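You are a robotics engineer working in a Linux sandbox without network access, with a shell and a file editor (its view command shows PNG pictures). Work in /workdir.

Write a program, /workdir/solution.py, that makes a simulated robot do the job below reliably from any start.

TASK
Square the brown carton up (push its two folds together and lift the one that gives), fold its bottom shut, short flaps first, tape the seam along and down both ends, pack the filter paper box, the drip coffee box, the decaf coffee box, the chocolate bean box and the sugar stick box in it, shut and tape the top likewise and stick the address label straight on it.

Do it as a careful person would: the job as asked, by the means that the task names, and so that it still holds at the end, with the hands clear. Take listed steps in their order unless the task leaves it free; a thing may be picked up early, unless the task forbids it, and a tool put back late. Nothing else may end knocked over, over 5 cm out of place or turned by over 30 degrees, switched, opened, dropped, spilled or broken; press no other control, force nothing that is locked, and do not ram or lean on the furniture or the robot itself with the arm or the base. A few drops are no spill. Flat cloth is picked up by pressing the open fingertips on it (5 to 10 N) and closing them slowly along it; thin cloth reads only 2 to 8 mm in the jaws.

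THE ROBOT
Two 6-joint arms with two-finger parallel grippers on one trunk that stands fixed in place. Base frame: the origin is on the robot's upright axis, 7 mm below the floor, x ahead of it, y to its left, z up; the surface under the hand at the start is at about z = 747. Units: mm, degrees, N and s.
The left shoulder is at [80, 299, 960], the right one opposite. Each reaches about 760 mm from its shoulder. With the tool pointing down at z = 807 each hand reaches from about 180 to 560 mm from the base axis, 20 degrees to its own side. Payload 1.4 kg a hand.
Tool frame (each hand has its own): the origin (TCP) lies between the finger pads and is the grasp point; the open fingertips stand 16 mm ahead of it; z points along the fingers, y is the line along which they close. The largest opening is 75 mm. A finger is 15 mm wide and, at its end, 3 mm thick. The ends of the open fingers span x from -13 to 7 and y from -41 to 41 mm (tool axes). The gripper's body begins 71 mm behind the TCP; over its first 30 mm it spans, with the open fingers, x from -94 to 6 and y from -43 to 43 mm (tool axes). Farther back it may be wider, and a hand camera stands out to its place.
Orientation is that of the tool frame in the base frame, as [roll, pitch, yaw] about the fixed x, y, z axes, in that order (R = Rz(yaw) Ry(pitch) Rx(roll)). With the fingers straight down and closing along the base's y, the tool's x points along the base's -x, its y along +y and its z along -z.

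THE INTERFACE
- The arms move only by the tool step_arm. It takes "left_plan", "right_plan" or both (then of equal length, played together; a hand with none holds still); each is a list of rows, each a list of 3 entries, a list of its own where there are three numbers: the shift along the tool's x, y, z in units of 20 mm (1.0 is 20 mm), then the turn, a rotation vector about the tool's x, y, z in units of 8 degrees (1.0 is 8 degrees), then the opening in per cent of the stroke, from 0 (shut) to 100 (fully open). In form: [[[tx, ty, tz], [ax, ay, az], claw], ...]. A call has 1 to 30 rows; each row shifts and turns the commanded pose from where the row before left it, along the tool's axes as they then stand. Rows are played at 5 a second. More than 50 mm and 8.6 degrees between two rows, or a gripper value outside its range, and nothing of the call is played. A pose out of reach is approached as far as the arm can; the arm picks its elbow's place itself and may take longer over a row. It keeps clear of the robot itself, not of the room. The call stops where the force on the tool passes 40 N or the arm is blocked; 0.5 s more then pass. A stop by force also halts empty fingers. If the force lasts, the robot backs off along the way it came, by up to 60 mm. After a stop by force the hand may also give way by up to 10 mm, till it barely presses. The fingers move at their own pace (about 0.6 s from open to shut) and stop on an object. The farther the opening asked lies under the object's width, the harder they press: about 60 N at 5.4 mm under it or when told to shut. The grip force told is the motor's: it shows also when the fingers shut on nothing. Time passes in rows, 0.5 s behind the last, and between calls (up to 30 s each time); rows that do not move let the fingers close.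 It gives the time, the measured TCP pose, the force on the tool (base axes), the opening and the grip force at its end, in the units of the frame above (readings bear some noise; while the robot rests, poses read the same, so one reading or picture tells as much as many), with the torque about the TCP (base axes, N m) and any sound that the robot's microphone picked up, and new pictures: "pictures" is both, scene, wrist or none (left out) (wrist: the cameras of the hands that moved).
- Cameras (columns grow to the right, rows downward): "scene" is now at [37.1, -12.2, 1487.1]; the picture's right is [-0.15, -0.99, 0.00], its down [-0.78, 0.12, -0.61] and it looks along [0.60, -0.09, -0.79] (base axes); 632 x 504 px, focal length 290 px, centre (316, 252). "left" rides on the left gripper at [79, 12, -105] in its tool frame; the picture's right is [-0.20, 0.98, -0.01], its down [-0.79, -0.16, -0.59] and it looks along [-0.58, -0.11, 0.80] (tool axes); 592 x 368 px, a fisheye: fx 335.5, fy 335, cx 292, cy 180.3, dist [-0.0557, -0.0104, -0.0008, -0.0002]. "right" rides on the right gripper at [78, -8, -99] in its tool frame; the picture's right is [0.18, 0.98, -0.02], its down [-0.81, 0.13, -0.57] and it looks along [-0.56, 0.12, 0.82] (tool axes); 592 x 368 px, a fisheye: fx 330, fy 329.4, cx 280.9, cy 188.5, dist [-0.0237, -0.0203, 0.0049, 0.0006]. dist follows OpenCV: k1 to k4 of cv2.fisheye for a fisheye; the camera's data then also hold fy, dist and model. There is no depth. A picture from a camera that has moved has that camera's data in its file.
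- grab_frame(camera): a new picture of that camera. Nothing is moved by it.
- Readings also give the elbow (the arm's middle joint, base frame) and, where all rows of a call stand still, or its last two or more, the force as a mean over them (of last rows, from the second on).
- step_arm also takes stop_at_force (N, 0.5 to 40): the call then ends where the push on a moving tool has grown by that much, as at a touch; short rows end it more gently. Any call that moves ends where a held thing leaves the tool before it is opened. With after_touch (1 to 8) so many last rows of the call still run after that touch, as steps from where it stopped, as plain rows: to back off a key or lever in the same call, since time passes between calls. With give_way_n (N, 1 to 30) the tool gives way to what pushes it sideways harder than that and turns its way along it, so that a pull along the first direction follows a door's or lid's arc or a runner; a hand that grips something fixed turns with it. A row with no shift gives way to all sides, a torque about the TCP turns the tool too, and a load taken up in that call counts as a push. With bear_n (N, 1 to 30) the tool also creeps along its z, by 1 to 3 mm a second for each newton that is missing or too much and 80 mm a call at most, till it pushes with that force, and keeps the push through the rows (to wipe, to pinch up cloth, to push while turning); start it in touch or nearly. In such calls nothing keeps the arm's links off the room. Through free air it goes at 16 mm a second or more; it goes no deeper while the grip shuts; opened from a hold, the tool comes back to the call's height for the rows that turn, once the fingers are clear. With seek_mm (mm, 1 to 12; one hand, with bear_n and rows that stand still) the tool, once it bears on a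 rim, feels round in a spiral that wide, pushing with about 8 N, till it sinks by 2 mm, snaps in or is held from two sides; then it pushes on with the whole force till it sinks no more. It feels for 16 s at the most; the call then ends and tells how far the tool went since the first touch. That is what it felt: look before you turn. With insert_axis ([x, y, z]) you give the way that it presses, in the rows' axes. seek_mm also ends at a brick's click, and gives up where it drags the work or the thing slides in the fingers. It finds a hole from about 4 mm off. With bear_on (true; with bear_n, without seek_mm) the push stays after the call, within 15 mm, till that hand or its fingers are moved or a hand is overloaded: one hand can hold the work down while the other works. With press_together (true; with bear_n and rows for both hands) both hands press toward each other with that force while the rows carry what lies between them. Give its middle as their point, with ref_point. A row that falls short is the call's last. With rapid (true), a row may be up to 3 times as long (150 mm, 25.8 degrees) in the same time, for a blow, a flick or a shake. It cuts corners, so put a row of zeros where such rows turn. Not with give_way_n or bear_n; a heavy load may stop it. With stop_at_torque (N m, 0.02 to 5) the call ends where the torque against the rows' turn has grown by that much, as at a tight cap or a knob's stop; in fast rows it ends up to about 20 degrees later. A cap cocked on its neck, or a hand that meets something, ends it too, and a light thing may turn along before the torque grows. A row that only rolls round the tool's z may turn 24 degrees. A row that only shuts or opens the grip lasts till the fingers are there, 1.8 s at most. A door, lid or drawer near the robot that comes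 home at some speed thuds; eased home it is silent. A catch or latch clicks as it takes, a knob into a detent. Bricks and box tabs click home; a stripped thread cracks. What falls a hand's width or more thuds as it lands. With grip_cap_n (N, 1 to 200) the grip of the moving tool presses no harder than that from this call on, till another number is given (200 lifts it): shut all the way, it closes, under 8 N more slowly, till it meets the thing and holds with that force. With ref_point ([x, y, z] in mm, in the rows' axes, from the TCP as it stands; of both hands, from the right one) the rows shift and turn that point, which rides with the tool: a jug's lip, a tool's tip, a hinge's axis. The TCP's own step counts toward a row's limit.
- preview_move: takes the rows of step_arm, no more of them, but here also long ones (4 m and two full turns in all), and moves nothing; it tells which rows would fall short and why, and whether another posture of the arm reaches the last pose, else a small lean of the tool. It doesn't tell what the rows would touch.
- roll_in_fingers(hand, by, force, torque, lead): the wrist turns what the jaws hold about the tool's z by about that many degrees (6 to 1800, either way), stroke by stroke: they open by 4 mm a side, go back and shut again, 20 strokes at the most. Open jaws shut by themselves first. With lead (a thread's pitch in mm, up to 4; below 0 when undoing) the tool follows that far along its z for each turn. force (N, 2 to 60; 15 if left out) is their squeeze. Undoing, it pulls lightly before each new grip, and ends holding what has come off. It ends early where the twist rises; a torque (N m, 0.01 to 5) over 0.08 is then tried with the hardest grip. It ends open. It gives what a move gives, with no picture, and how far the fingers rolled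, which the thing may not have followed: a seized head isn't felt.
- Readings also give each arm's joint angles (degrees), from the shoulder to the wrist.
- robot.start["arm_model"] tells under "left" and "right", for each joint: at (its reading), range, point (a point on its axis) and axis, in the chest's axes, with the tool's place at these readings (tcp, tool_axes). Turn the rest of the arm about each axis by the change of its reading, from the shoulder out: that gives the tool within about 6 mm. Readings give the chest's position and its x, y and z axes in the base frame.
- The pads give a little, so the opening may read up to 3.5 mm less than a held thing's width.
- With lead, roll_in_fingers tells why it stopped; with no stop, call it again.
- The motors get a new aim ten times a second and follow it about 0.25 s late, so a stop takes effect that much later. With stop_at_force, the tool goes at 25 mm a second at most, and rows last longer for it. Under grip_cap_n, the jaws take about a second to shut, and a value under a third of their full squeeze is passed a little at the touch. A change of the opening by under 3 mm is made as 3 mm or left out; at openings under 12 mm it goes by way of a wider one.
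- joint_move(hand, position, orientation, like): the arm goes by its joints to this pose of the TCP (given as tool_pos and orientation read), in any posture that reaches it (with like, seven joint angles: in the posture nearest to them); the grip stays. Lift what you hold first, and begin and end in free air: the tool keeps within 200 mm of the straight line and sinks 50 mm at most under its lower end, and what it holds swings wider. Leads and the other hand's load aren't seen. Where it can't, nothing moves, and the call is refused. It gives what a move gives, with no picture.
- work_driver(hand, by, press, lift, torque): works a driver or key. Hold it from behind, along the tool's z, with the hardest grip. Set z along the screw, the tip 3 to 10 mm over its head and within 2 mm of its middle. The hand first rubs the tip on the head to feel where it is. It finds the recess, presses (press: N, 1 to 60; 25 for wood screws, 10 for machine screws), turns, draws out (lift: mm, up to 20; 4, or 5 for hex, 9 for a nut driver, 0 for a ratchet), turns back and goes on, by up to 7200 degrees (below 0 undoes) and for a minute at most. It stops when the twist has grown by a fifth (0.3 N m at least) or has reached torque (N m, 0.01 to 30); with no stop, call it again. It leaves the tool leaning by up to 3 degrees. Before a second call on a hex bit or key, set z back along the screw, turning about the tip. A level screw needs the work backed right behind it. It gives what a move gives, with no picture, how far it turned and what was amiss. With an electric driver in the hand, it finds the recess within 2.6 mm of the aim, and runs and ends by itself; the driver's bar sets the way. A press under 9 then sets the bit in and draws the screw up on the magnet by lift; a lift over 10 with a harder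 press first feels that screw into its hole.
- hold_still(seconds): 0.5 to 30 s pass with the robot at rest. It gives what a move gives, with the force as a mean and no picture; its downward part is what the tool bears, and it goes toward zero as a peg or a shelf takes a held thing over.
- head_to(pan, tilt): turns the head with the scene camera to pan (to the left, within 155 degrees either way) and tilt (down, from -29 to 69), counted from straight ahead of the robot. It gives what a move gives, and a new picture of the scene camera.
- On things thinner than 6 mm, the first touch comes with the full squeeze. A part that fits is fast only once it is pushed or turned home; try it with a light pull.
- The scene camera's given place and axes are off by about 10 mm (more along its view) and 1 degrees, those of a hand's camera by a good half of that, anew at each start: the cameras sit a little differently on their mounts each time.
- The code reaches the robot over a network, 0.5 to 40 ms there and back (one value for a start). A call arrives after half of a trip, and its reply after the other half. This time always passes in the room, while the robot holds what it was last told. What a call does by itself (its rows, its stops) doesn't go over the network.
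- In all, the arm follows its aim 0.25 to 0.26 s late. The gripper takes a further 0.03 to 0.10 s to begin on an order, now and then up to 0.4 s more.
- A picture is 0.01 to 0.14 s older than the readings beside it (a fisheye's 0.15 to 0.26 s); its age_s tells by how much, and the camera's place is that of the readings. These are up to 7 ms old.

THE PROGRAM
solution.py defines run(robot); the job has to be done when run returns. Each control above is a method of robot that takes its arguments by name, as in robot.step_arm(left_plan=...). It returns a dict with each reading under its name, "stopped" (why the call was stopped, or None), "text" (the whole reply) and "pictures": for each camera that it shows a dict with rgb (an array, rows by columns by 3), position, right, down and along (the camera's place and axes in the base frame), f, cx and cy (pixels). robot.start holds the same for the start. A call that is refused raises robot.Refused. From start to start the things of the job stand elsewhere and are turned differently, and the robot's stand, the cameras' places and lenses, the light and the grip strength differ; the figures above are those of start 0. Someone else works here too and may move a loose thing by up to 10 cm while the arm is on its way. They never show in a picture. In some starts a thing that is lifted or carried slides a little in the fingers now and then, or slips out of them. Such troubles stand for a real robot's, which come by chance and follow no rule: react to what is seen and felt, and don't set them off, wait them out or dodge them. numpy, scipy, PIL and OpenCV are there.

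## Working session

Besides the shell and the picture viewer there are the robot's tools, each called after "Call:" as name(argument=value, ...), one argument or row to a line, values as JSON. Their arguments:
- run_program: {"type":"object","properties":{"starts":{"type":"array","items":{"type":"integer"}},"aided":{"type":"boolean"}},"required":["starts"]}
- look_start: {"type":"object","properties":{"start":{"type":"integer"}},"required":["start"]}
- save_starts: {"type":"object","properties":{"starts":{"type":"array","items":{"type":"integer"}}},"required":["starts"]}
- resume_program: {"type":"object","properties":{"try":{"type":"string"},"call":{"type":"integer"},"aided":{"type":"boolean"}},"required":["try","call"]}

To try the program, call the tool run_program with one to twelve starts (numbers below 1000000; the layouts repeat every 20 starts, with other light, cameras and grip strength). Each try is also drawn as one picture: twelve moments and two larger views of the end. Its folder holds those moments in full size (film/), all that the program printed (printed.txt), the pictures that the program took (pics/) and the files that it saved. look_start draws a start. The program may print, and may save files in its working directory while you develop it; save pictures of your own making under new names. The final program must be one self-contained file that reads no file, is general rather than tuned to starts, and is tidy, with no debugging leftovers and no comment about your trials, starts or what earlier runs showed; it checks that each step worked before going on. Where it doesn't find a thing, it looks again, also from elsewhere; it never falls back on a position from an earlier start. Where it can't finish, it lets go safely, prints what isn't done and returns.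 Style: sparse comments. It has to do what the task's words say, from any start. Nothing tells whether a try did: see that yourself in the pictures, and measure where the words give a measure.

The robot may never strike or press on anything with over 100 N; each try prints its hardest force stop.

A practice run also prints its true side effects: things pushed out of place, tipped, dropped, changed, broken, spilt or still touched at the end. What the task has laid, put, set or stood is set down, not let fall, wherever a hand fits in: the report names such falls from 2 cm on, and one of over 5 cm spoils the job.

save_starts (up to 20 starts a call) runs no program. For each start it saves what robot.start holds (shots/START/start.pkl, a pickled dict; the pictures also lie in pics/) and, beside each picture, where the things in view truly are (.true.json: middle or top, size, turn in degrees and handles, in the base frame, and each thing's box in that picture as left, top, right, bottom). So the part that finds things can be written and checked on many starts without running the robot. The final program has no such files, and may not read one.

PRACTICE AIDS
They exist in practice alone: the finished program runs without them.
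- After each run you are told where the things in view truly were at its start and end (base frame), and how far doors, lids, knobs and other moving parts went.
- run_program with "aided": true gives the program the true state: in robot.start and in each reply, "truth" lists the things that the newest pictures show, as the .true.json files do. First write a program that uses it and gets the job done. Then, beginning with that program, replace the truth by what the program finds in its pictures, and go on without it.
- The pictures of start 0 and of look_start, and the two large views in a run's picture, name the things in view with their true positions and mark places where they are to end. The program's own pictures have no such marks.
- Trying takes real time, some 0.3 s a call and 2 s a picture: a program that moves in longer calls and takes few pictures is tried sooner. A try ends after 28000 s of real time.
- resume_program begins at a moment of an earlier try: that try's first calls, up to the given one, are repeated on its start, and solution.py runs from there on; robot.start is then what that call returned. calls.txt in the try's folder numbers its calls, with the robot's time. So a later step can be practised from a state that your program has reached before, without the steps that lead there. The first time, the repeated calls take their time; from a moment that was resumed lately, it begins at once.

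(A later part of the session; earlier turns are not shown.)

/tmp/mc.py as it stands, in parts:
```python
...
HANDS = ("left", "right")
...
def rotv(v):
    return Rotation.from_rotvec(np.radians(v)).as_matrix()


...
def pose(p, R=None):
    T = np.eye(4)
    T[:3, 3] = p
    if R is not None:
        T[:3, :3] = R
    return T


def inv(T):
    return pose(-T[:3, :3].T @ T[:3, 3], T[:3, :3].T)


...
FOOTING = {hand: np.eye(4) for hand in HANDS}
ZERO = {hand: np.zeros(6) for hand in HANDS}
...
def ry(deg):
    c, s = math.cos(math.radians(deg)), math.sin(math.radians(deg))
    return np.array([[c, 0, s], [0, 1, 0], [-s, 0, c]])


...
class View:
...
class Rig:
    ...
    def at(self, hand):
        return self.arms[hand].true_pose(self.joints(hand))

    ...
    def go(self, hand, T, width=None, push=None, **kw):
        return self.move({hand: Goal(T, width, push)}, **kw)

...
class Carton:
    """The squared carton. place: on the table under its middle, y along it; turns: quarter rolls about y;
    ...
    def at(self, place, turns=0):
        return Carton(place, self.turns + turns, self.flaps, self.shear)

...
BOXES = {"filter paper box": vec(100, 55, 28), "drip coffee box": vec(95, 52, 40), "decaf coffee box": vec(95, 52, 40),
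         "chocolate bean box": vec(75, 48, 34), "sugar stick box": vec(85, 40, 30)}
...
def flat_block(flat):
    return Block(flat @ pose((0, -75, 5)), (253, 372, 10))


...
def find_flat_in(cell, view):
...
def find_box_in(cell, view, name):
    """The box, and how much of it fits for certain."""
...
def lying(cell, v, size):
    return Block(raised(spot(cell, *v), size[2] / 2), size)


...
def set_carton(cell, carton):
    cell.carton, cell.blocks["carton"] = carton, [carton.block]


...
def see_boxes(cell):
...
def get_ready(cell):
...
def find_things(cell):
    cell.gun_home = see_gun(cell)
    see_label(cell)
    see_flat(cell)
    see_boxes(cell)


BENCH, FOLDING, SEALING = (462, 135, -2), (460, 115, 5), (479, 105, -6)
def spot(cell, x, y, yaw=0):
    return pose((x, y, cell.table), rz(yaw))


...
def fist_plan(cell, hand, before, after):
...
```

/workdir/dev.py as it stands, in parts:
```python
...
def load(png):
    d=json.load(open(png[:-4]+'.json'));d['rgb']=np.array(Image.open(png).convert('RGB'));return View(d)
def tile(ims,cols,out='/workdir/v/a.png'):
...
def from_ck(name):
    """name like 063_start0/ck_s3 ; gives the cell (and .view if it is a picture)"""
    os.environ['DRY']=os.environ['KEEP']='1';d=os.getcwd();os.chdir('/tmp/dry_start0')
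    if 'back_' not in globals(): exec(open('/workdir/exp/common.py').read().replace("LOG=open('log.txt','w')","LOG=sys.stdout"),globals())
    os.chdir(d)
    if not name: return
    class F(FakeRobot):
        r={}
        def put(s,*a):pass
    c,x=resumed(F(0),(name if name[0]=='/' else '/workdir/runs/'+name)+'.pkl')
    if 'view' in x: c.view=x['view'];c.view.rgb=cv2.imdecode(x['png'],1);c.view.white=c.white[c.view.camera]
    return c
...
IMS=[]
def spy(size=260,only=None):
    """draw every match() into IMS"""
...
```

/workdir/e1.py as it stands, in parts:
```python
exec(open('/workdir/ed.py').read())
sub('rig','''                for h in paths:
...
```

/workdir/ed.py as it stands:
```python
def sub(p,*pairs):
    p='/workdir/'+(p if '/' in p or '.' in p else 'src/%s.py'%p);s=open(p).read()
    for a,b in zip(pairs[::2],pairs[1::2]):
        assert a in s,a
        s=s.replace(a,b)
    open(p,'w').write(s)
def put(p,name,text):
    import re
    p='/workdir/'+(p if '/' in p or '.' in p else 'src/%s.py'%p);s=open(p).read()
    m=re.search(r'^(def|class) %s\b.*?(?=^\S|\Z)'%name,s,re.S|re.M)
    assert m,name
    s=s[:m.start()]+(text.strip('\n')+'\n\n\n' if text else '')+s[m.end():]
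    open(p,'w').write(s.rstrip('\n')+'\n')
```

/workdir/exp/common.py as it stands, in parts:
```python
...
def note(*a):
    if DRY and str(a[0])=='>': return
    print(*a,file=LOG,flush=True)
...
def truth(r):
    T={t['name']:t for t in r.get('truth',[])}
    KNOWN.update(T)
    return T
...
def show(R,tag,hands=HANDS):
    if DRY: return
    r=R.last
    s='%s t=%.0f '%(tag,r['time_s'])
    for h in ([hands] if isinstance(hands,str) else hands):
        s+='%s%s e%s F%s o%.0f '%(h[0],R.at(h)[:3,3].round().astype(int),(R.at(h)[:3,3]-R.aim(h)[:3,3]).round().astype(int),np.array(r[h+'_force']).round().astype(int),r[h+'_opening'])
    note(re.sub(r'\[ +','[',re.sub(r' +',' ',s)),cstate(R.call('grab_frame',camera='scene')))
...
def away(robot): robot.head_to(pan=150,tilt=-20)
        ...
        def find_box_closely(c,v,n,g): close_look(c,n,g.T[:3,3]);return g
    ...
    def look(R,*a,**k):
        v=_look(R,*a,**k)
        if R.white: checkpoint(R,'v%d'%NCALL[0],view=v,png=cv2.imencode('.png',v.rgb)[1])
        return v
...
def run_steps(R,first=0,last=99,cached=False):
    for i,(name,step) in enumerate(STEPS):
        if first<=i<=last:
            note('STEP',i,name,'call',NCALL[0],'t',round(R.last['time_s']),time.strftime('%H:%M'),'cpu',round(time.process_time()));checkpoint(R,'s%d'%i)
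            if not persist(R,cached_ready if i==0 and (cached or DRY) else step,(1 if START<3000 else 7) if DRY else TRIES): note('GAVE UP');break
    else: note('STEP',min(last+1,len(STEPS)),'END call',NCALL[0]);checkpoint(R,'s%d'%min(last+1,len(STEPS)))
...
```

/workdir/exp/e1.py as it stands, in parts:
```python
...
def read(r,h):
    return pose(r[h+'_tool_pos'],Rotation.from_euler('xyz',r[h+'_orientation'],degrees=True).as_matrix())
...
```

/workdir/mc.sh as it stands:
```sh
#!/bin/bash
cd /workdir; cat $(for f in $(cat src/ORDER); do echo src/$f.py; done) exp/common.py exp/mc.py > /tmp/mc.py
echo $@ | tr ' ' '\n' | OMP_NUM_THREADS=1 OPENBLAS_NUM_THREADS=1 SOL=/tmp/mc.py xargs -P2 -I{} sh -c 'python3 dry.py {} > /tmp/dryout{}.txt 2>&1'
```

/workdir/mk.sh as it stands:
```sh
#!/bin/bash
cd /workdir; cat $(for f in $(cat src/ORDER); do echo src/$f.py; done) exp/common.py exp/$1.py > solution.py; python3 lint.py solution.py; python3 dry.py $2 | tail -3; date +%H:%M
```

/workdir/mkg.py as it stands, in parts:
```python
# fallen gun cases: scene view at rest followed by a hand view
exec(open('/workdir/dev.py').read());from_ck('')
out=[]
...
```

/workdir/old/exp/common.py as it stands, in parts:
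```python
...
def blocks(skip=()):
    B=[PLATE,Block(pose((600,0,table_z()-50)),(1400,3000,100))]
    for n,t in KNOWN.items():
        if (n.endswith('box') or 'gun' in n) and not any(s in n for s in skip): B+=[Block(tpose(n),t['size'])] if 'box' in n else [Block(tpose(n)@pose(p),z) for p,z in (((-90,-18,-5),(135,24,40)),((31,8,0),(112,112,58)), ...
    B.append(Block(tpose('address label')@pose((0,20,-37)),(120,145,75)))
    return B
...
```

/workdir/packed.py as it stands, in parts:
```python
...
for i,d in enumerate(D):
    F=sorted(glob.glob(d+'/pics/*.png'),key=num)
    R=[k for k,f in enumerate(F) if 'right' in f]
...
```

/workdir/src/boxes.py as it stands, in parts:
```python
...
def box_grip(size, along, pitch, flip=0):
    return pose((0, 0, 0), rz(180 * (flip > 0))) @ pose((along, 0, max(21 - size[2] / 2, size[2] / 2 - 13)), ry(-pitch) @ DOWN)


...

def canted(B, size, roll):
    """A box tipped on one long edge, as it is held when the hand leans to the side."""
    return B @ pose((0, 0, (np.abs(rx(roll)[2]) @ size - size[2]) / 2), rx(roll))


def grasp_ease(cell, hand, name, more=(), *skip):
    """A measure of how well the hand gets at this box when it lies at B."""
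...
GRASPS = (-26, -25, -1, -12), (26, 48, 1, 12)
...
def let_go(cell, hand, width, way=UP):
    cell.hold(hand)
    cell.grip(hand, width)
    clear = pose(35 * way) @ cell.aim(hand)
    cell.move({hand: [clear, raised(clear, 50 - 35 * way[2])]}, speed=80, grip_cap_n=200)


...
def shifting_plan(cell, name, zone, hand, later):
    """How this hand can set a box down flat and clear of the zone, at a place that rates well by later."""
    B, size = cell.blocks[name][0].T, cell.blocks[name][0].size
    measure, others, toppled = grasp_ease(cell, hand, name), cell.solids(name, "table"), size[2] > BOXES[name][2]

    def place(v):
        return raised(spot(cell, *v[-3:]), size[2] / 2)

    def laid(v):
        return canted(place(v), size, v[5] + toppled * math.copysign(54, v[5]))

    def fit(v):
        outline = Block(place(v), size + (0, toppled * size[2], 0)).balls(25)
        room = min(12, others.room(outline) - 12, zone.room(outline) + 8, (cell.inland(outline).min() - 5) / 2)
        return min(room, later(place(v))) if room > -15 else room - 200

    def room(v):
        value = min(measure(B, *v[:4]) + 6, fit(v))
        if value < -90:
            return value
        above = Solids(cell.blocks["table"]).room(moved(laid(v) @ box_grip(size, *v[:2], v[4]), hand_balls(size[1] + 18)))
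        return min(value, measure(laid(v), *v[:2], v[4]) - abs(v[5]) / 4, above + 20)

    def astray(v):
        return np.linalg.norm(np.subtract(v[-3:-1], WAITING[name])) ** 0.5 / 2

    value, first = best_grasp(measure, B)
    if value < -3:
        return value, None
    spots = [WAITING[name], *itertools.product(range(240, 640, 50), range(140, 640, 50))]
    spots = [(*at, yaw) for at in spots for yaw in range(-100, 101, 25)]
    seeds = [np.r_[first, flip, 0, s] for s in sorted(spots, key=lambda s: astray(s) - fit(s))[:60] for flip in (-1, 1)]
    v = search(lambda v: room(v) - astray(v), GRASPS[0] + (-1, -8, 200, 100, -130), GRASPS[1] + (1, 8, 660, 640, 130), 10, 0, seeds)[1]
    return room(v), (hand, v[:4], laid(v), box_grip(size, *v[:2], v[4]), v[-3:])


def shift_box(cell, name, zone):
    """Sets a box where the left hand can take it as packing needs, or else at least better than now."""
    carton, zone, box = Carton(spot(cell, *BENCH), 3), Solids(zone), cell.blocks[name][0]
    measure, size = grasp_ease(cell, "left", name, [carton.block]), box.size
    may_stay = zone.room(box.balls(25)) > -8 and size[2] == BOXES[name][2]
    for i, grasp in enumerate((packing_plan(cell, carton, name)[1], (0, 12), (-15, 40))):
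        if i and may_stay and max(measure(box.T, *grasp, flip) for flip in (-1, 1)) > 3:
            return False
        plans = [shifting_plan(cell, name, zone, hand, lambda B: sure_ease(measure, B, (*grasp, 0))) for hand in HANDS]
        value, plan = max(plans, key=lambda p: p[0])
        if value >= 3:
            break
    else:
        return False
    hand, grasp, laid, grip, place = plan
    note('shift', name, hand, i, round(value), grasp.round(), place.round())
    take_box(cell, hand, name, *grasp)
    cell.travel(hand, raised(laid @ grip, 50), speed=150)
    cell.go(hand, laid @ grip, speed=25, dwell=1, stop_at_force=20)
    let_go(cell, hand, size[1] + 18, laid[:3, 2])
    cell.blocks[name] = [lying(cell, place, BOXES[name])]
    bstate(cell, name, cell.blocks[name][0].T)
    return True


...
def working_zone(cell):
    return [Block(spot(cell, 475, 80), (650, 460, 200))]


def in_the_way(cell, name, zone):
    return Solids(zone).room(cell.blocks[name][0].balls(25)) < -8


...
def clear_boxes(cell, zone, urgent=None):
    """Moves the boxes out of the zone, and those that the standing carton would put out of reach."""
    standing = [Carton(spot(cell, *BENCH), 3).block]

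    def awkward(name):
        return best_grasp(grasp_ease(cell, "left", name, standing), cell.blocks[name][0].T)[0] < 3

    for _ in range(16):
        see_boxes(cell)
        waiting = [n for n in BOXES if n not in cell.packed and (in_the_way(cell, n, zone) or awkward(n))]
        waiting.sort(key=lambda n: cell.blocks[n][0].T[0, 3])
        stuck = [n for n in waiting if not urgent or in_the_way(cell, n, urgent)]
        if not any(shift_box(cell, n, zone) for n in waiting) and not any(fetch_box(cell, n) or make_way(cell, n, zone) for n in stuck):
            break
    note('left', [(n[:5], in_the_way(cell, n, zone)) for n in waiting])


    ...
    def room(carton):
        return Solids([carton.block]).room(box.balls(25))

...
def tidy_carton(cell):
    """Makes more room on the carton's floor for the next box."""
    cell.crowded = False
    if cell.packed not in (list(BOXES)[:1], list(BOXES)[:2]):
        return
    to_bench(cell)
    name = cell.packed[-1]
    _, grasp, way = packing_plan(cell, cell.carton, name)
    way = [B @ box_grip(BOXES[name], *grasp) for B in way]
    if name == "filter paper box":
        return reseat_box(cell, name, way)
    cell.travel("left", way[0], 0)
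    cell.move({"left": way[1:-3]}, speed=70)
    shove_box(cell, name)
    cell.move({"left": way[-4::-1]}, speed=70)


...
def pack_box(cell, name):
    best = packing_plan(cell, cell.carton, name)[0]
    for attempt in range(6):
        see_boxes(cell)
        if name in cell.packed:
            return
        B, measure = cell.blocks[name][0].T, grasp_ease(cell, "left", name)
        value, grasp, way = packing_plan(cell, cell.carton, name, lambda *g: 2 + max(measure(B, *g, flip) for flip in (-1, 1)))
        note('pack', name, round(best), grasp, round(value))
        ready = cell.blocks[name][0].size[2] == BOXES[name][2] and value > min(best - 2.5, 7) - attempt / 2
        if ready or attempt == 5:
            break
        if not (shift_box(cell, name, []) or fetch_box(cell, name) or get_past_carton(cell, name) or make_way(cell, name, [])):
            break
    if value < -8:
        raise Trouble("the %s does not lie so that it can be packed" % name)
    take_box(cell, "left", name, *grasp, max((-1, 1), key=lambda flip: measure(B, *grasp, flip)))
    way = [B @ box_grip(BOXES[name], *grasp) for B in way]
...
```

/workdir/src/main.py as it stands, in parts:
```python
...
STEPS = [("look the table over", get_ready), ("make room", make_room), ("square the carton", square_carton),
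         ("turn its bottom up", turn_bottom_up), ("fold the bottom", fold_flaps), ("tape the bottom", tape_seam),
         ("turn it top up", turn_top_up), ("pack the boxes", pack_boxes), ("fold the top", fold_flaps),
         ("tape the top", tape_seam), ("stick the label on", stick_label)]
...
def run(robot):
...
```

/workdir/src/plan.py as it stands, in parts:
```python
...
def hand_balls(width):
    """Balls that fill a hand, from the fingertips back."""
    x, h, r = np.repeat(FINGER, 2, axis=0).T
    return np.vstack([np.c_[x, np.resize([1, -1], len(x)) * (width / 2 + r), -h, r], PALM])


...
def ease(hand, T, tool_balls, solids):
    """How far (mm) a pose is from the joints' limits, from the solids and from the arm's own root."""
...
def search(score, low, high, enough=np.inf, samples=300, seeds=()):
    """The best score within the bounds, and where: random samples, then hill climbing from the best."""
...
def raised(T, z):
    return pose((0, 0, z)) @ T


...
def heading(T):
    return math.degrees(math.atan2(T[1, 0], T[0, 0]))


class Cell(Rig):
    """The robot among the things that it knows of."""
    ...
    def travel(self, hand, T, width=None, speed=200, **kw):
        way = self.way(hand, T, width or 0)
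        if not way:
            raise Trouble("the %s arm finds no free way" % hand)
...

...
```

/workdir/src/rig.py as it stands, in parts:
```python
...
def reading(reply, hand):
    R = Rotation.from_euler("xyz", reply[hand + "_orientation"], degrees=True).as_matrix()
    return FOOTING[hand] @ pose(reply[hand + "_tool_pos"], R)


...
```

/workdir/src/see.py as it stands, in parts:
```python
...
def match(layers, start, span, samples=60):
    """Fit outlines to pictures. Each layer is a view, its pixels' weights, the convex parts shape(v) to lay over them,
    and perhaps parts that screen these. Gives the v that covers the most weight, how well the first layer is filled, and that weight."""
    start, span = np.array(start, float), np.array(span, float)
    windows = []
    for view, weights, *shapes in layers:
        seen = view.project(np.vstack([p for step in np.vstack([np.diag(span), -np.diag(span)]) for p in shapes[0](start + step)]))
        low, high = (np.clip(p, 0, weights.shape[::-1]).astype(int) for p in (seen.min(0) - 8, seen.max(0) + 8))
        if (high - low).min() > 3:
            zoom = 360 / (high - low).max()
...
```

```bash
cd /workdir && cat > replay.py <<'E'
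# offline replay of a run's pictures through the perception: c=replayed('110_start885'); c.robot.queue=[204,206]
exec(open('/workdir/dev.py').read())
def bnote(c,n,b): print('   ',n[:5],b and (b.size,b.T[:2,3].round(),round(heading(b.T))))
def bstate(*a): pass
def show(*a): pass
class Replay:
    class Refused(Exception): pass
    def __init__(s,run):
        s.d='/workdir/runs/'+run;s.start=pickle.load(open('/workdir/shots/%s/start.pkl'%run.split('start')[1],'rb'));s.start['stopped']=None
        s.r=dict(s.start,text='');s.queue=sorted(int(os.path.basename(f).split('_')[0]) for f in glob.glob(s.d+'/pics/*.png'))[3:]
        s.mount={h:inv(s.T(h))@View(s.start['pictures'][h]).T for h in HANDS}
    def T(s,h): return pose(s.r[h+'_tool_pos'],Rotation.from_euler('xyz',s.r[h+'_orientation'],degrees=True).as_matrix())
    def put(s,h,T): s.r[h+'_tool_pos']=T[:3,3];s.r[h+'_orientation']=Rotation.from_matrix(T[:3,:3]).as_euler('xyz',degrees=True)
    def step_arm(s,**kw):
        for h in HANDS:
            if h+'_plan' in kw:
                T=s.T(h)
                for t,a,w in kw[h+'_plan']: T=T@pose(np.array(t)*20,rotv(np.array(a)*8))
                s.put(h,T);s.r[h+'_opening']=w*.75
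        return dict(s.r)
    def head_to(s,**kw):
        if s.auto: s.queue.pop(0)
        return dict(s.r)
    def grab_frame(s,camera):
        f='%s/pics/%03d_%s'%(s.d,s.queue.pop(0),camera);d=json.load(open(f+'.json'));d['rgb']=np.array(Image.open(f+'.png').convert('RGB'))
        if camera in HANDS: s.put(camera,View(d).T@inv(s.mount[camera]))
        return dict(s.r,pictures={camera:d})
    def joint_move(s,**kw): return dict(s.r)
def replayed(run):
    r=Replay(run);r.auto=True;f='/tmp/rp_%s.pkl'%run
    if os.path.exists(f):
        c,Z,F=pickle.load(open(f,'rb'));ZERO.update(Z);FOOTING.update(F)
    else:
        c=Cell(r);get_ready(c);find_things(c);c.robot=None;pickle.dump((c,ZERO,FOOTING),open(f,'wb'))
    r.r=dict(c.last);r.auto=False;c.robot=r
    return c
E
cat > t.py <<'E'
exec(open('/workdir/replay.py').read())
V=vnote;vnote=lambda *a:None
c=replayed('110_start885');F='filter paper box'
print(c.table,c.edges)
c.robot.queue=[204];v=c.look()
for n in list(BOXES)[:0:-1]: c.blocks[n]=[find_box_in(c,v,n)[0]];bnote(c,n,c.blocks[n][0])
vnote=V;spy(200,2)
for s,l in ((204,206),(212,214),(217,219)):
    c.robot.queue=[s,l];v=c.look();b,q=find_box_in(c,v,F);bnote(c,F,b);print(s,q)
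    if b: bnote(c,F,find_box_closely(c,v,F,b))
tile(IMS[:18],6)
E
python3 t.py
```

```text
calibration [-1.09 -1.08  9.52 -0.34 -0.55  1.33 -6.15  2.59 -5.84  0.07  0.13 -0.09 -0.1   0.41  0.36  2.36  1.9   3.7   8.33  1.91 -0.78  0.3  -0.53  0.29  4.69 -8.41  0.17 -0.18 -0.48 -0.23  0.55  0.01  0.72
 -2.83  0.3   6.44 -2.23  0.18 -0.26 -0.46] miss 0.2641124538204799 tips [ 0.   -0.45 -0.2  -0.6   1.   -0.22  0.23 -0.    0.05] 314
sheet [753.54 -83.23  -6.14] 1.0
751.7555756851995 [[   -0.34     0.94  -378.1 ]
 [   -0.95     0.31   143.9 ]
 [    0.42     0.91  -813.02]
 [    0.12     0.99  -559.58]
 [    0.12     0.99  -555.48]
 [    1.      -0.04  -982.07]
 [    0.99    -0.1   -954.19]
 [    0.9     -0.43 -1091.85]
 [   -0.99     0.11   255.61]
 [   -0.99     0.12   253.3 ]
 [    0.11     0.99  -552.23]
 [    0.11     0.99  -553.41]
 [   -0.18    -0.98  -581.8 ]
 [   -0.11    -0.99  -603.85]
 [   -0.12    -0.99  -601.69]
 [    0.27    -0.96  -907.11]
 [   -0.05    -1.    -658.35]
 [   -0.11    -0.99  -606.39]
 [    0.99    -0.11  -952.05]
 [    0.99    -0.11  -952.4 ]
 [   -1.       0.02   204.47]
 [   -1.       0.09   247.89]
 [   -0.99     0.11   256.09]
 [   -0.99     0.11   255.64]
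 [   -0.85    -0.53  -167.5 ]
 [   -0.47    -0.88  -461.99]
 [   -0.09    -1.    -615.64]
 [   -0.1     -0.99  -608.72]]
    sugar (array([85., 40., 30.]), array([607., 402.]), 73)
    choco (array([75., 48., 34.]), array([363., 445.]), 85)
    decaf (array([95., 52., 40.]), array([479., 448.]), 1)
    drip  (array([95., 52., 40.]), array([487., 349.]), -10)
   [100.  55.  28.] 0.27 0.63 0.46
   [100.  28.  55.] 0.62 0.77 0.32
   [ 55.  28. 100.] 0.97 0.88 0.18
    filte (array([ 55.,  28., 100.]), array([374., 355.]), 101)
204 0.8802288505031899
   [100.  55.  28.] [392. 376.  86.] 0.62 5510
   [100.  28.  55.] [387. 376.  77.] 0.62 4707
   [ 55.  28. 100.] [373. 356. 101.] 0.99 7548
    filte (array([ 55.,  28., 100.]), array([373., 356.]), 101)
   [100.  55.  28.] 0.28 0.63 0.47
   [100.  28.  55.] 0.63 0.78 0.32
   [ 55.  28. 100.] 0.97 0.88 0.18
    filte (array([ 55.,  28., 100.]), array([374., 355.]), 100)
212 0.881623491776728
   [100.  55.  28.] [393. 376.  85.] 0.6 5534
   [100.  28.  55.] [387. 375.  76.] 0.59 4717
   [ 55.  28. 100.] [374. 356. 100.] 0.99 7656
    filte (array([ 55.,  28., 100.]), array([374., 356.]), 100)
   [100.  55.  28.] 0.26 0.62 0.46
   [100.  28.  55.] 0.61 0.77 0.32
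   [ 55.  28. 100.] 0.97 0.88 0.18
    filte (array([ 55.,  28., 100.]), array([374., 355.]), 101)
217 0.8804607393337642
   [100.  55.  28.] [392. 376.  86.] 0.64 5682
   [100.  28.  55.] [386. 376.  78.] 0.65 4878
   [ 55.  28. 100.] [373. 356. 100.] 0.99 7596
    filte (array([ 55.,  28., 100.]), array([373., 356.]), 100)
```

View /workdir/v/a.png

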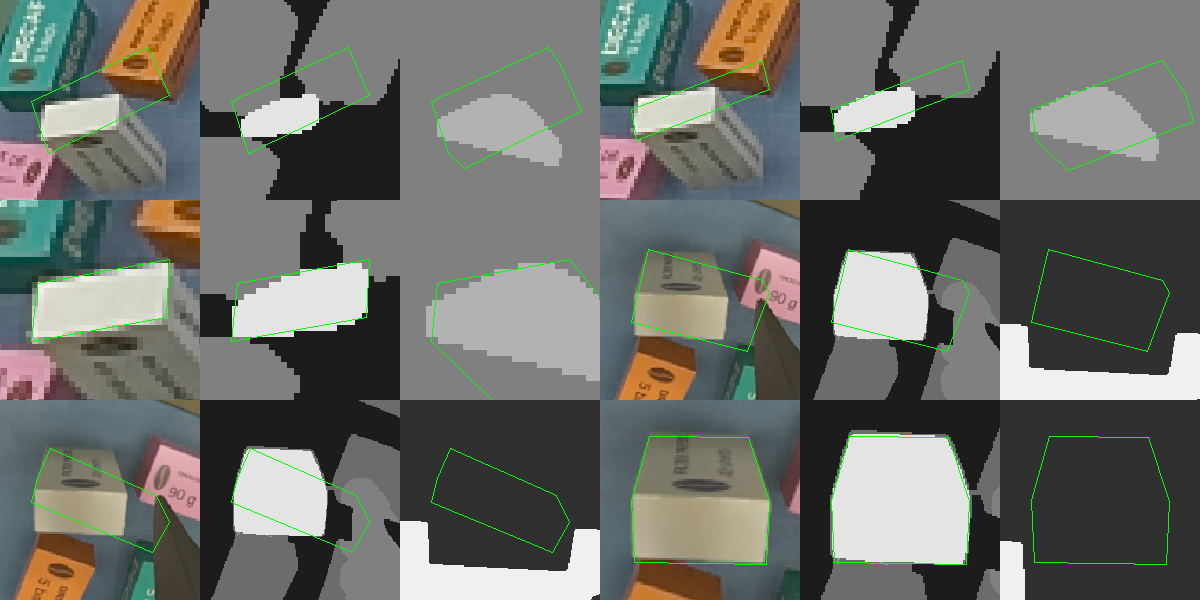

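```bash
cd /workdir && cat > t.py <<'E'
exec(open('/workdir/replay.py').read())
V=vnote;vnote=lambda *a:None
c=replayed('110_start885');F='filter paper box'
c.robot.queue=[188,193];v=c.look()
for n in list(BOXES)[::-1]: c.blocks[n]=[find_box_in(c,v,n)[0]];bnote(c,n,c.blocks[n][0])
c.flat=find_flat_in(c,v);c.blocks['carton']=[flat_block(c.flat)]
r=dict(c.robot.r);c.look('left');G=inv(c.blocks[F][0].T)@raised(c.at('left'),-50);print(G.round(2));c.robot.r=r;c.last=dict(r)
c.blocks[F]=[lying(c,(373,356,101),BOXES[F][[1,2,0]])]
pickle.dump((c.blocks,c.flat),open('/tmp/b885.pkl','wb'))
class Stop(Exception):pass
def take_box(*a): raise Stop
P=shifting_plan
def shifting_plan(*a):
    r=P(*a);print(a[3],round(r[0],1),r[1] and (r[1][1].round(),r[1][4].round()));return r
try: print(shift_box(c,F,working_zone(c)))
except Stop: print('planned')
try: print(shift_box(c,F,[]))
except Stop: print('planned')
for t,a,b in ((0,(400,100,5),FOLDING),(1,SEALING,BENCH),(2,BENCH,BENCH)):
    A=Carton(spot(c,*a),t,[[90*(t>0)]*2,[0,0]]);set_carton(c,A)
    try: fist_plan(c,'left',A,A.at(spot(c,*b),1))
    except Trouble as e: print(e)
E
python3 t.py
```

```text
    sugar (array([85., 40., 30.]), array([607., 402.]), 73)
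    choco (array([75., 48., 34.]), array([363., 444.]), 85)
    decaf (array([95., 52., 40.]), array([480., 449.]), 1)
    drip  (array([95., 52., 40.]), array([487., 350.]), -9)
    filte (array([100.,  55.,  28.]), array([651., 254.]), 69)
[[  0.98  -0.     0.22 -28.33]
 [  0.04  -0.98  -0.2    1.24]
 [  0.21   0.2   -0.96  12.49]
 [  0.     0.     0.     1.  ]]
left -4.1 (array([  1.,   0.,   0., -11.]), array([ 362.,  346., -109.]))
right -117.0 None
left -1.4 (array([ 2., -0.,  1., -3.]), array([362., 339., -97.]))
right -117.0 None
left -3.0 (array([  7., -18.,   1., -11.]), array([364., 341., -84.]))
right -117.0 None
False
left 12 (array([-0., 20.,  1., -9.]), array([358., 316.,  -1.]))
right -117.0 None
shift filter paper box left 0 12 [-0. 20.  1. -9.] [358. 316.  -1.]
planned
  fist left -3 [ 24.  13. 149.]
  fist left 17 [20. 12. 97.]
  fist left -12 [ 14.  13. 108.]
```

```bash
cd /workdir && grep -h "^pack filter" runs/10*/log.txt runs/09*/log.txt | cut -c1-70 | tail -12; grep -n "def bnote" -A8 exp/common.py | cut -c1-220; grep -n "def bstate" -A10 exp/common.py | cut -c1-220; grep -n "def run_steps" -A14 exp/common.py | cut -c1-200; cat exp/drop.py | cut -c1-220; cat exp/mc.py | cut -c1-260
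```

```text
pack filter paper box 6 [39.  -8.2] 6
pack filter paper box 6 [34.3 -8.6] 3
pack filter paper box 6 [39.  -8.2] 6
pack filter paper box 6 [39.  -5.3] 1
pack filter paper box 6 [39.  -8.1] 6
pack filter paper box 7 [39.  -8.6] 7
pack filter paper box 6 [ 32.4 -10.6] 5
pack filter paper box 6 [39.  35.6] -60
pack filter paper box 6 [ 29.6 -10.7] 3
pack filter paper box 6 [-10.1 -24.4] -5
pack filter paper box 6 [39.  41.4] -63
pack filter paper box 6 [ 32.5 -10.1] 4
78:def bnote(R,name,b):
79-    if DRY: return
80-    if not b: return note('    none',NCALL[0])
81-    D=inv(tpose(name))@b.T;note('    err',NCALL[0],D[:2,3].round(),round(wrap(heading(D),180)),b.size[2],'tilt',KNOWN[name]['tilt'])
82-def snap(R,tag):
83-    if DRY: return
84-    h='right' if tag=='off' else 'left';R.look(h);R.look();t=KNOWN['address label'];note(tag,NCALL[0],(R.at(h)[:3,3]-R.aim(h)[:3,3]).round(),np.round(R.last[h+'_force']),round(R.opening(h),1),np.round(t['centre']),'y'
85-def cached_ready(R):
86-    d=pickle.load(open('/workdir/cal/%d.pkl'%(START%20),'rb'));R.head=d['head']
75:def bstate(R,name,F,h='left'):
76-    if DRY: return
77-    seen=name in truth(R.call('grab_frame',camera=h));t=KNOWN[name];D=inv(F)@tpose(name);note('   ',name[:5],D[:3,3].round(),round(wrap(heading(D),180)),'tilt',t['tilt'],'' if seen else 'UNSEEN')
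78-def bnote(R,name,b):
79-    if DRY: return
80-    if not b: return note('    none',NCALL[0])
81-    D=inv(tpose(name))@b.T;note('    err',NCALL[0],D[:2,3].round(),round(wrap(heading(D),180)),b.size[2],'tilt',KNOWN[name]['tilt'])
82-def snap(R,tag):
83-    if DRY: return
84-    h='right' if tag=='off' else 'left';R.look(h);R.look();t=KNOWN['address label'];note(tag,NCALL[0],(R.at(h)[:3,3]-R.aim(h)[:3,3]).round(),np.round(R.last[h+'_force']),round(R.opening(h),1),np.round(t['centre']),'y'
85-def cached_ready(R):
--
120:        def bstate(c,n,F,h='left'):
121-            if START>=3000 and EVENTS[0]<4+3*(START>=6000) and c.holding[h]==n and DICE.random()<0.15+.15*(START>=6000) and scatter(c,n,BOXES[n][[0,2,1] if DICE.random()<.3 else [0,1,2]],F,(0,120),60):
122-                EVENTS[0]+=1;c.hold(h);raise Trouble('slipped')
123-        def find_fallen_gun_in(c,v,*a):
124-            G=c.blocks['gun'][0].T@pose((90,18,5))
125-            return G if abs(G[2,2])<.5 else spot(c,*G[:2,3],heading(G))@GUN_RESTS[int(G[2,2]<0)]
126-        find_gun_in=find_fallen_gun_in
127-        find_handle_in=lambda c,v,G:G
128-        seam_is_taped=lambda c:True
129-        fit_label=lambda c,e,p,s:e@pose(p+J*vec(*DICE.uniform(-4,4,2),0),rz(J*DICE.uniform(-6,6)))@pose(-p)
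130-        see_held_gun=lambda R,h:R.at(h)@inv(pose(GUN_GRIPS[h][:3,3])@nudge(J*DICE.uniform(-1,1,6)*(9,4,3,3,2,4))@pose(-GUN_GRIPS[h][:3,3])@GUN_GRIPS[h])
146:def run_steps(R,first=0,last=99,cached=False):
147-    for i,(name,step) in enumerate(STEPS):
148-        if first<=i<=last:
149-            note('STEP',i,name,'call',NCALL[0],'t',round(R.last['time_s']),time.strftime('%H:%M'),'cpu',round(time.process_time()));checkpoint(R,'s%d'%i)
150-            if not persist(R,cached_ready if i==0 and (cached or DRY) else step,(1 if START<3000 else 7) if DRY else TRIES): note('GAVE UP');break
151-    else: note('STEP',min(last+1,len(STEPS)),'END call',NCALL[0]);checkpoint(R,'s%d'%min(last+1,len(STEPS)))
152-TRIES=5
153-def vnote(*a):
154-    if 'KEEP' in os.environ: note(*a)
SCEN=[('run_tape','end + 110','left',.15),('run_tape','end + 110','left',.5),('run_tape','end + 110','left',.95),('start_tape','travel("left"','left',.95),
      ('set_gun_down','travel(','right',.95),('pass_gun','travel(giver','right',.15),('pass_gun','travel(giver','left',.1),('run_tape','lead(102','left',.6)]
DONE=set();_play2=Rig.play
def play2(R,paths,**kw):
    end=R.carton.turns//2 if R.carton else 0
    f,text,h,share=SCEN[(START+3*end)%8]
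    if not DRY and START>=600 and end not in DONE and h in paths and R.holding[h]=='gun' and any(s.name==f and text in s.line for s in traceback.extract_stack()):
        DONE.add(end);k=max(1,int(share*len(paths[h])));_play2(R,{g:p[:k] for g,p in paths.items()},**kw)
        load=R.arms[h].load;R.arms[h].load=(0.0,np.zeros(3))
        try:
            _play2(R,{h:[(R.aim(h),50,R.arms[h].push)]*6});_play2(R,{h:[(R.aim(h),0,R.arms[h].push)]*4})
        except Trouble as e: note('(',e)
        R.arms[h].load=load;R.arms[h].width=0
        raise Trouble('TEST DROP %d'%((START+3*end)%8))
    return _play2(R,paths,**kw)
Rig.play=play2
def run(robot):
    R=Cell(robot);truth(robot.start)
    try: run_steps(R)
    except Exception: note('CRASH',traceback.format_exc()[-900:])
    away(robot)
def shuffle(R):
    old=[R.blocks.pop(n)[0].T[:2,3] for n in BOXES]
    for _ in range(3000):
        for n in BOXES: R.blocks.pop(n,None)
        for n,i in zip(BOXES,DICE.permutation(5)):
            b=lying(R,(*(old[i]+DICE.uniform(-25,25,2)),DICE.uniform(-90,90)),BOXES[n])
            if np.linalg.norm(b.T[:2,3]-(80,299))>690 and b.T[1,3]>0 or R.solids('table').room(b.balls(15))<6 or R.inland(b.balls()).min()<5: break
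            R.blocks[n]=[b]
        else: break
    note('boxes',[(R.blocks[n][0].T[:2,3].round(),round(heading(R.blocks[n][0].T))) for n in BOXES])
_shift=shift_box
def shift_box(R,n,z):
    ok=_shift(R,n,z)
    if ok: b=R.blocks[n][0];b.T=b.T@pose((*DICE.normal(0,3,2),0),rz(DICE.normal(0,1.5)))
    return ok
def stand(R):
    if R.carton is None: set_carton(R,Carton(spot(R,*BENCH),3))
    EVENTS[0]=min(EVENTS[0],3);see_carton(R);clear_boxes(R,working_zone(R))
def run(robot):
    R=Cell(robot);cached_ready(R);shuffle(R)
    STEPS[:]=[STEPS[0],STEPS[1],('stand',stand),STEPS[7]]
    try: run_steps(R,1)
    except Exception: note('CRASH',traceback.format_exc()[-900:])
```

```bash
cd /workdir && diff -rq src old/src_109; python3 - <<'E'
exec(open('/workdir/ed.py').read())
sub('boxes','''def canted(B, size, roll):''','''def toppled(cell, name):
    return cell.blocks[name][0].size[2] > BOXES[name][2]


def canted(B, size, roll):''')
sub('boxes','''    measure, others, toppled = grasp_ease(cell, hand, name), cell.solids(name, "table"), size[2] > BOXES[name][2]
''','''    measure, others, tipping = grasp_ease(cell, hand, name), cell.solids(name, "table"), toppled(cell, name)
''')
sub('boxes','v[5] + toppled * math','v[5] + tipping * math')
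sub('boxes','(0, toppled * size[2], 0)','(0, tipping * size[2], 0)')
sub('boxes','''    v = search(lambda v: room(v) - astray(v), GRASPS[0] + (-1, -8, 200, 100, -130), GRASPS[1] + (1, 8, 660, 640, 130), 10, 0, seeds)[1]
''','''    low, high = GRASPS[0] + (-1, -8, 200, 100, -130), GRASPS[1] + (1, 8, 660, 640, 130)
    v = search(lambda v: room(v) - astray(v) - abs(v[0]) / 10, low, high, 10, 0, seeds)[1]
''')
sub('boxes','''> -8 and size[2] == BOXES[name][2]
''','''> -8 and not toppled(cell, name)
''')
sub('boxes','''ready = cell.blocks[name][0].size[2] == BOXES[name][2] and value''','''ready = not toppled(cell, name) and value''')
sub('boxes','''    """Moves the boxes out of the zone, and those that the standing carton would put out of reach."""
''','''    """Lays toppled boxes flat, then moves those in the zone and those that the standing carton would put out of reach."""
''')
sub('boxes','''        see_boxes(cell)
        waiting = [n''','''        see_boxes(cell)
        if any(shift_box(cell, n, zone) or shift_box(cell, n, []) for n in BOXES if n not in cell.packed and toppled(cell, n)):
            continue
        waiting = [n''')
sub('boxes','''    note('left', [(n[:5], in_the_way(cell, n, zone)) for n in waiting])''','''    note('left', [n[:5] for n in BOXES if n not in cell.packed and in_the_way(cell, n, zone)])''')
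E
cat > exp/xend.py <<'E'
def stand_on_end(R):
    F='filter paper box';see_boxes(R);size=BOXES[F];B=R.blocks[F][0].T
    measure,solids,balls=grasp_ease(R,'left',F),R.solids(F),hand_balls(73)
    def goal(v): return raised(spot(R,372,352,v[3]),50.5)@pose((0,0,0),ry(90))@box_grip(size,v[0],v[1])
    def score(v): return min(measure(B,*v[:3]),*(ease('left',raised(goal(v),z),balls,solids) for z in (0,50)))
    value,v=search(score,(-20,-25,-1,-180),(0,48,1,180),12,300);note('on end',value,v.round())
    take_box(R,'left',F,*v[:3]);R.travel('left',raised(goal(v),50),speed=100);R.go('left',goal(v),speed=25,dwell=1)
    let_go(R,'left',73);R.blocks[F]=[lying(R,(372,352,v[3]+90),size[[1,2,0]])];bstate(R,F,R.blocks[F][0].T)
def run(robot):
    R=Cell(robot);truth(robot.start)
    STEPS[2:2]=[('on end',stand_on_end),STEPS[1]]
    try: run_steps(R,0,4)
    except Exception: note('CRASH',traceback.format_exc()[-900:])
    away(robot)
E
./mk.sh xend 5; grep -E "^(shift|fetch|on end|left|STEP|TROUBLE|CRASH)" /tmp/dry_start5/log.txt | cut -c1-120
```

```text
STEP 5 END call 123
STEP 5 END call 123
dry ok
06:09
STEP 0 look the table over call 0 t 0 06:08 cpu 1
STEP 1 make room call 2 t 5 06:08 cpu 1
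shift drip coffee box left 0 12 [-0. 45. -0.  7.] [483. 356.   0.]
shift decaf coffee box left 0 12 [-11.  14.  -0.   3.] [473. 445.  -5.]
shift sugar stick box left 0 12 [ -8.  45.  -0. -10.] [599. 382.  46.]
left ['filte', 'choco']
fetch chocolate bean box -162 -31 [   3.2   60.   -20.3   43.7 -114.5] [627.  69.] 39
shift chocolate bean box left 0 12 [ -0. -19.   1. -10.] [ 359.  425. -100.]
fetch filter paper box -131 -29 [  3.4  60.   15.2  40.6 115.5] [660. 245.] 61
shift filter paper box left 1 5 [  0. -11.   1. -11.] [362. 336.   1.]
left []
STEP 2 on end call 68 t 168 06:09 cpu 54
on end 10.721259081406126 [-20.  48.  -0. -96.]
STEP 3 make room call 78 t 192 06:09 cpu 54
shift filter paper box left 0 10 [13. 11. -0. 12.] [385. 305.  56.]
shift filter paper box left 0 4 [-0. 34. -1.  0.] [363. 339.   7.]
left []
STEP 4 square the carton call 104 t 237 06:09 cpu 72
left []
STEP 5 END call 123
```

```bash
cd /workdir && cat lay.sh res.sh; rm -f /tmp/dryout60*.txt; (nohup ./mc.sh $(seq 6100 6119) > /dev/null 2>&1 &) ; sleep 1
```

```text
#!/bin/bash
cd /workdir; cat $(for f in $(cat src/ORDER); do echo src/$f.py; done) exp/common.py exp/lay.py > /tmp/lay.py
echo $@ | tr ' ' '\n' | OMP_NUM_THREADS=1 OPENBLAS_NUM_THREADS=1 SOL=/tmp/lay.py xargs -P2 -I{} sh -c 'python3 dry.py {} > /tmp/dryout{}.txt 2>&1'
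#!/bin/bash
ok=0; for n in $(seq $1 $2); do f=/tmp/dry_start$n/log.txt; [ -f $f ] || continue; if tail -1 $f | grep -q END; then ok=$((ok+1)); else echo "$n $(grep -h -e LAY $f | cut -c1-100)"; grep -h -e TROUBLE -e Error $f | tail -1 | cut -c1-150; tail -1 $f | cut -c1-40; fi; done; echo ok $ok
```

Call:
run_program(
  starts=[885,874],
  aided=true,
)

```text
start 885: the program ran to its end; ended at 520 s after 274 calls; force stops 0; side effects: none; picture: runs/112_start885/film.png
truly, at the start (base frame, mm): filter paper box middle [717.0, 216.0, 764.0], turned 69.0 degrees; brown carton inside top [405.0, 7.0, 828.0], turned -103.0 degrees; drip coffee box middle [381.0, 185.0, 770.0], turned -86.0 degrees; decaf coffee box middle [511.0, 231.0, 770.0], turned 34.0 degrees; chocolate bean box middle [672.0, 30.0, 767.0], turned 59.0 degrees; sugar stick box middle [629.0, -82.0, 765.0], turned 164.0 degrees; address label middle [453.0, -534.0, 825.0], turned -120.0 degrees; brown carton back bottom flap middle [329.0, -130.0, 761.0], turned to 0.0 degrees (shut 90.0, open 0.0); brown carton back wall middle [415.0, -149.0, 761.0], turned to 178.0 degrees (shut 90.0, open 0.0); brown carton left bottom flap middle [373.0, 50.0, 758.0], turned to 0.0 degrees (shut 90.0, open 0.0); brown carton front bottom flap middle [362.0, 16.0, 752.0], turned to 0.0 degrees (shut 90.0, open 0.0); brown carton left wall middle [456.0, 31.0, 758.0], turned to 2.0 degrees (shut 90.0, open 0.0); brown carton back top flap middle [502.0, -169.0, 761.0], turned to 0.0 degrees (shut 90.0, open 0.0); brown carton left top flap middle [539.0, 12.0, 758.0], turned to 0.0 degrees (shut 90.0, open 0.0); brown carton front top flap middle [535.0, -23.0, 752.0], turned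 to 0.0 degrees (shut 90.0, open 0.0); red tape gun middle [486.0, -361.0, 779.0], turned -12.0 degrees
truly, at the end (base frame, mm): brown carton middle [404.0, 95.0, 752.0], turned -83.0 degrees; filter paper box middle [373.0, 339.0, 764.0], turned -175.0 degrees; brown carton inside top [360.0, 89.0, 828.0], turned -83.0 degrees; drip coffee box middle [494.0, 349.0, 770.0], turned -1.0 degrees; decaf coffee box middle [484.0, 439.0, 770.0], turned -13.0 degrees; chocolate bean box middle [363.0, 432.0, 767.0], turned 82.0 degrees; sugar stick box middle [614.0, 380.0, 765.0], turned -136.0 degrees; address label middle [453.0, -534.0, 825.0], turned -120.0 degrees; brown carton left bottom flap middle [305.0, 198.0, 828.0], turned to -0.0 degrees (shut 90.0, open 0.0); label feeder middle [481.0, -551.0, 787.0], turned -120.0 degrees; brown carton left wall middle [389.0, 209.0, 828.0], turned to 92.3 degrees (shut 90.0, open 0.0); red tape gun middle [486.0, -361.0, 779.0], turned -12.0 degrees; brown carton left top flap middle [474.0, 220.0, 828.0], turned to -0.0 degrees (shut 90.0, open 0.0); brown carton back bottom flap middle [315.0, 90.0, 905.0], turned to 0.0 degrees (shut 90.0, open 0.0); roast sample tin middle [328.0, -820.0, 781.0], turned -97.0 degrees; slate coaster middle [509.0, 678.0, 754.0], turned -33.0 degrees
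truly, parts that move: brown carton back bottom flap turns from 90 (shut) to 0 (open) degrees: 0 at the start, 0 to 0 on the way, 0 at the end; brown carton back wall turns from 90 (shut) to 0 (open) degrees: 178 at the start, 45 to 178 on the way, 87.7 at the end; brown carton left bottom flap turns from 90 (shut) to 0 (open) degrees: 0 at the start, 0 to 0 on the way, -0 at the end; brown carton front bottom flap turns from 90 (shut) to 0 (open) degrees: 0 at the start, 0 to 0.1 on the way, 0.1 at the end; brown carton left wall turns from 90 (shut) to 0 (open) degrees: 2 at the start, 2 to 135 on the way, 92.3 at the end; brown carton back top flap turns from 90 (shut) to 0 (open) degrees: 0 at the start, 0 to 0 on the way, -0 at the end; brown carton left top flap turns from 90 (shut) to 0 (open) degrees: 0 at the start, 0 to 0 on the way, -0 at the end; brown carton front top flap turns from 90 (shut) to 0 (open) degrees: 0 at the start, 0 to 0 on the way, 0 at the end

start 874: the program ran to its end; ended at 447 s after 254 calls; force stops 1, the hardest at 40 N; side effects: none; picture: runs/112_start874/film.png
truly, at the start (base frame, mm): filter paper box middle [623.0, 397.0, 756.0], turned -27.0 degrees; brown carton inside top [477.0, 124.0, 820.0], turned -91.0 degrees; drip coffee box middle [528.0, 298.0, 762.0], turned -19.0 degrees; decaf coffee box middle [510.0, 453.0, 762.0], turned -164.0 degrees; chocolate bean box middle [700.0, 189.0, 759.0], turned 25.0 degrees; sugar stick box middle [405.0, 401.0, 757.0], turned 147.0 degrees; address label middle [482.0, -361.0, 817.0], turned -91.0 degrees; brown carton back bottom flap middle [431.0, -25.0, 753.0], turned to 0.0 degrees (shut 90.0, open 0.0); brown carton right bottom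 flap middle [434.0, -60.0, 746.0], turned to -0.0 degrees (shut 90.0, open 0.0); brown carton left bottom flap middle [438.0, 160.0, 750.0], turned to 0.0 degrees (shut 90.0, open 0.0); brown carton front bottom flap middle [433.0, 125.0, 744.0], turned to 0.0 degrees (shut 90.0, open 0.0); brown carton back wall middle [519.0, -26.0, 753.0], turned to 178.0 degrees (shut 90.0, open 0.0); brown carton left wall middle [523.0, 159.0, 750.0], turned to 2.0 degrees (shut 90.0, open 0.0); brown carton left top flap middle [608.0, 157.0, 750.0], turned to 0.0 degrees (shut 90.0, open 0.0); brown carton back top flap middle [608.0, -28.0, 753.0], turned to 0.0 degrees (shut 90.0, open 0.0); red tape gun middle [553.0, -222.0, 771.0], turned 9.0 degrees
truly, at the end (base frame, mm): filter paper box middle [599.0, 375.0, 756.0], turned 85.0 degrees; decaf coffee box middle [510.0, 453.0, 762.0], turned -164.0 degrees; chocolate bean box middle [510.0, 370.0, 759.0], turned 33.0 degrees; address label middle [482.0, -361.0, 817.0], turned -91.0 degrees; label feeder middle [515.0, -361.0, 779.0], turned -91.0 degrees; roast sample tin middle [473.0, -700.0, 773.0], turned -91.0 degrees; brown carton left top flap middle [487.0, 215.0, 820.0], turned to -0.0 degrees (shut 90.0, open 0.0); roast sample tin middle [471.0, -775.0, 773.0], turned -91.0 degrees
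truly, parts that move: brown carton back bottom flap turns from 90 (shut) to 0 (open) degrees: 0 at the start, 0 to 0 on the way, 0 at the end; brown carton right bottom flap turns from 90 (shut) to 0 (open) degrees: -0 at the start, -0 to -0 on the way, 0 at the end; brown carton left bottom flap turns from 90 (shut) to 0 (open) degrees: 0 at the start, 0 to 0 on the way, -0 at the end; brown carton front bottom flap turns from 90 (shut) to 0 (open) degrees: 0 at the start, 0 to 0.1 on the way, 0.1 at the end; brown carton back wall turns from 90 (shut) to 0 (open) degrees: 178 at the start, 45 to 178 on the way, 87.8 at the end; brown carton left wall turns from 90 (shut) to 0 (open) degrees: 2 at the start, 2 to 135 on the way, 92.2 at the end; brown carton left top flap turns from 90 (shut) to 0 (open) degrees: 0 at the start, 0 to 0 on the way, -0 at the end; brown carton back top flap turns from 90 (shut) to 0 (open) degrees: 0 at the start, 0 to 0 on the way, 0 at the end
Trouble: stopped in row 4 (left hand): the held thing left the tool; the commanded pose is now the measured one.
Trouble: stopped in row 4 (left hand): the force on the tool passed its limit at 40 N (the readings are from after the stop); the commanded pose is now the measured one.
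```

```bash
cd /workdir && for s in 885 874; do echo == $s; sed -n '/^STEP 1/,$p' runs/112_start$s/log.txt | grep -E "^(shift|fetch|on end|left|STEP|TROUBLE|CRASH|    filte|    err)" | cut -c1-150; done; ./res.sh 6100 6119
```

```text
== 885
STEP 1 make room call 55 t 72 06:12 cpu 8
shift drip coffee box left 0 12 [-0. 45. -0.  7.] [483. 356.   0.]
shift decaf coffee box left 0 11 [-12.  15.  -0.   4.] [475. 445. -12.]
shift sugar stick box left 0 12 [-11.  45.  -1. -11.] [606. 381.  44.]
left ['filte', 'choco']
fetch chocolate bean box -163 -31 [   3.2   60.   -18.8   43.3 -116.4] [629.  73.] 39
shift chocolate bean box left 0 12 [-0. 45. -0. -4.] [360. 435. -98.]
fetch filter paper box -134 -29 [   3.4   60.   -17.2   40.8 -118.8] [662. 249.] 60
    filte [ 11. -11.   1.] -14 tilt 0 
shift filter paper box left 0 8 [ 2. 44. -0. -1.] [372. 349.   3.]
    filte [-6. -6. -2.] -2 tilt 0 
    filte [ 8. -6.  1.] -1 tilt 0 
left []
STEP 2 on end call 177 t 336 06:17 cpu 84
on end 7.830044234856473 [-20.  48.  -1. 101.]
    filte [ 8. -6.  2.] -2 tilt 1 
    filte [-3.  5.  1.] -90 tilt 90 
STEP 3 make room call 194 t 366 06:17 cpu 87
    err 198 [-6. -1.] 87 100.0 tilt 90
    err 202 [-6. -2.] 89 100.0 tilt 90
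    err 203 [-6. -1.] 87 100.0 tilt 90
    err 207 [-6. -1.] 90 100.0 tilt 90
shift filter paper box left 0 12 [ 0.  9. -0.  2.] [367. 310.   5.]
    filte [ 6. -7.  2.] 60 tilt 89 
    filte [  7. -24.   1.] 88 tilt 0 
shift filter paper box left 0 8 [ 0.  9. -0. 12.] [371. 345.   6.]
    filte [ 6.  1. -4.] 0 tilt 1 
    filte [ 1. -7.  1.] -1 tilt 0 
left []
STEP 4 square the carton call 241 t 450 06:19 cpu 117
left []
STEP 5 END call 273
== 874
STEP 1 make room call 55 t 74 06:12 cpu 8
shift drip coffee box left 0 12 [ 0. 11. -1. -6.] [420. 508.  44.]
shift chocolate bean box left 1 12 [ -0.  45.  -1. -12.] [503. 361.  33.]
left []
left []
STEP 2 on end call 106 t 175 06:14 cpu 30
on end 12.058364347441511 [-17.  30.  -1. 138.]
TROUBLE stopped in row 4 (left hand): the held thing left the tool; the commanded pose is now the measured one stand_on_end:3153 take_box:2346 go:386 
on end 12.754792660942599 [-20.  28.  -1. 142.]
    filte [3. 1. 2.] 1 tilt 0 
    filte [-2. -2.  1.] -1 tilt 90 
STEP 3 make room call 138 t 235 06:15 cpu 35
    err 142 [30. 42.] -86 85.0 tilt 0
    err 146 [-1. -0.] 0 30.0 tilt 0
    err 153 [-331. -266.] -42 28.0 tilt 90
    err 159 [ 79. -25.] 1 55.0 tilt 90
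    err 163 [5. 0.] 3 100.0 tilt 90
    err 165 [30. 43.] 89 85.0 tilt 0
    err 169 [-1. -0.] 0 30.0 tilt 0
    err 178 [ 79. -25.] 1 55.0 tilt 90
    err 182 [ 6. -1.] 3 100.0 tilt 90
shift filter paper box left 2 12 [ -0.  36.  -0. -11.] [609. 385.  -5.]
    filte [-8. -0. -1.] 86 tilt 101 
    filte [ -9. -10.   1.] -90 tilt 0 
left []
STEP 4 square the carton call 199 t 340 06:17 cpu 59
left []
TROUBLE stopped in row 4 (left hand): the force on the tool passed its limit at 40 N (the readings are from after the stop); the commanded pose is now
left []
STEP 5 END call 253
6105 
TROUBLE slipped make_room:2881 clear_boxes:2517 <genexpr>:2517 shift_box:3159
GAVE UP
6107 
TROUBLE the filter paper box does not lie so that it can be packed pack_boxes:2913 pack_box:2642
GAVE UP
6115 
TROUBLE moved make_room:2881 clear_boxes:2512 <genexpr>:2512 shift_box:3159
  close drip  0
6116 
STEP 1 make room call 2 t 5 06:23 cpu 0
ok 13
```

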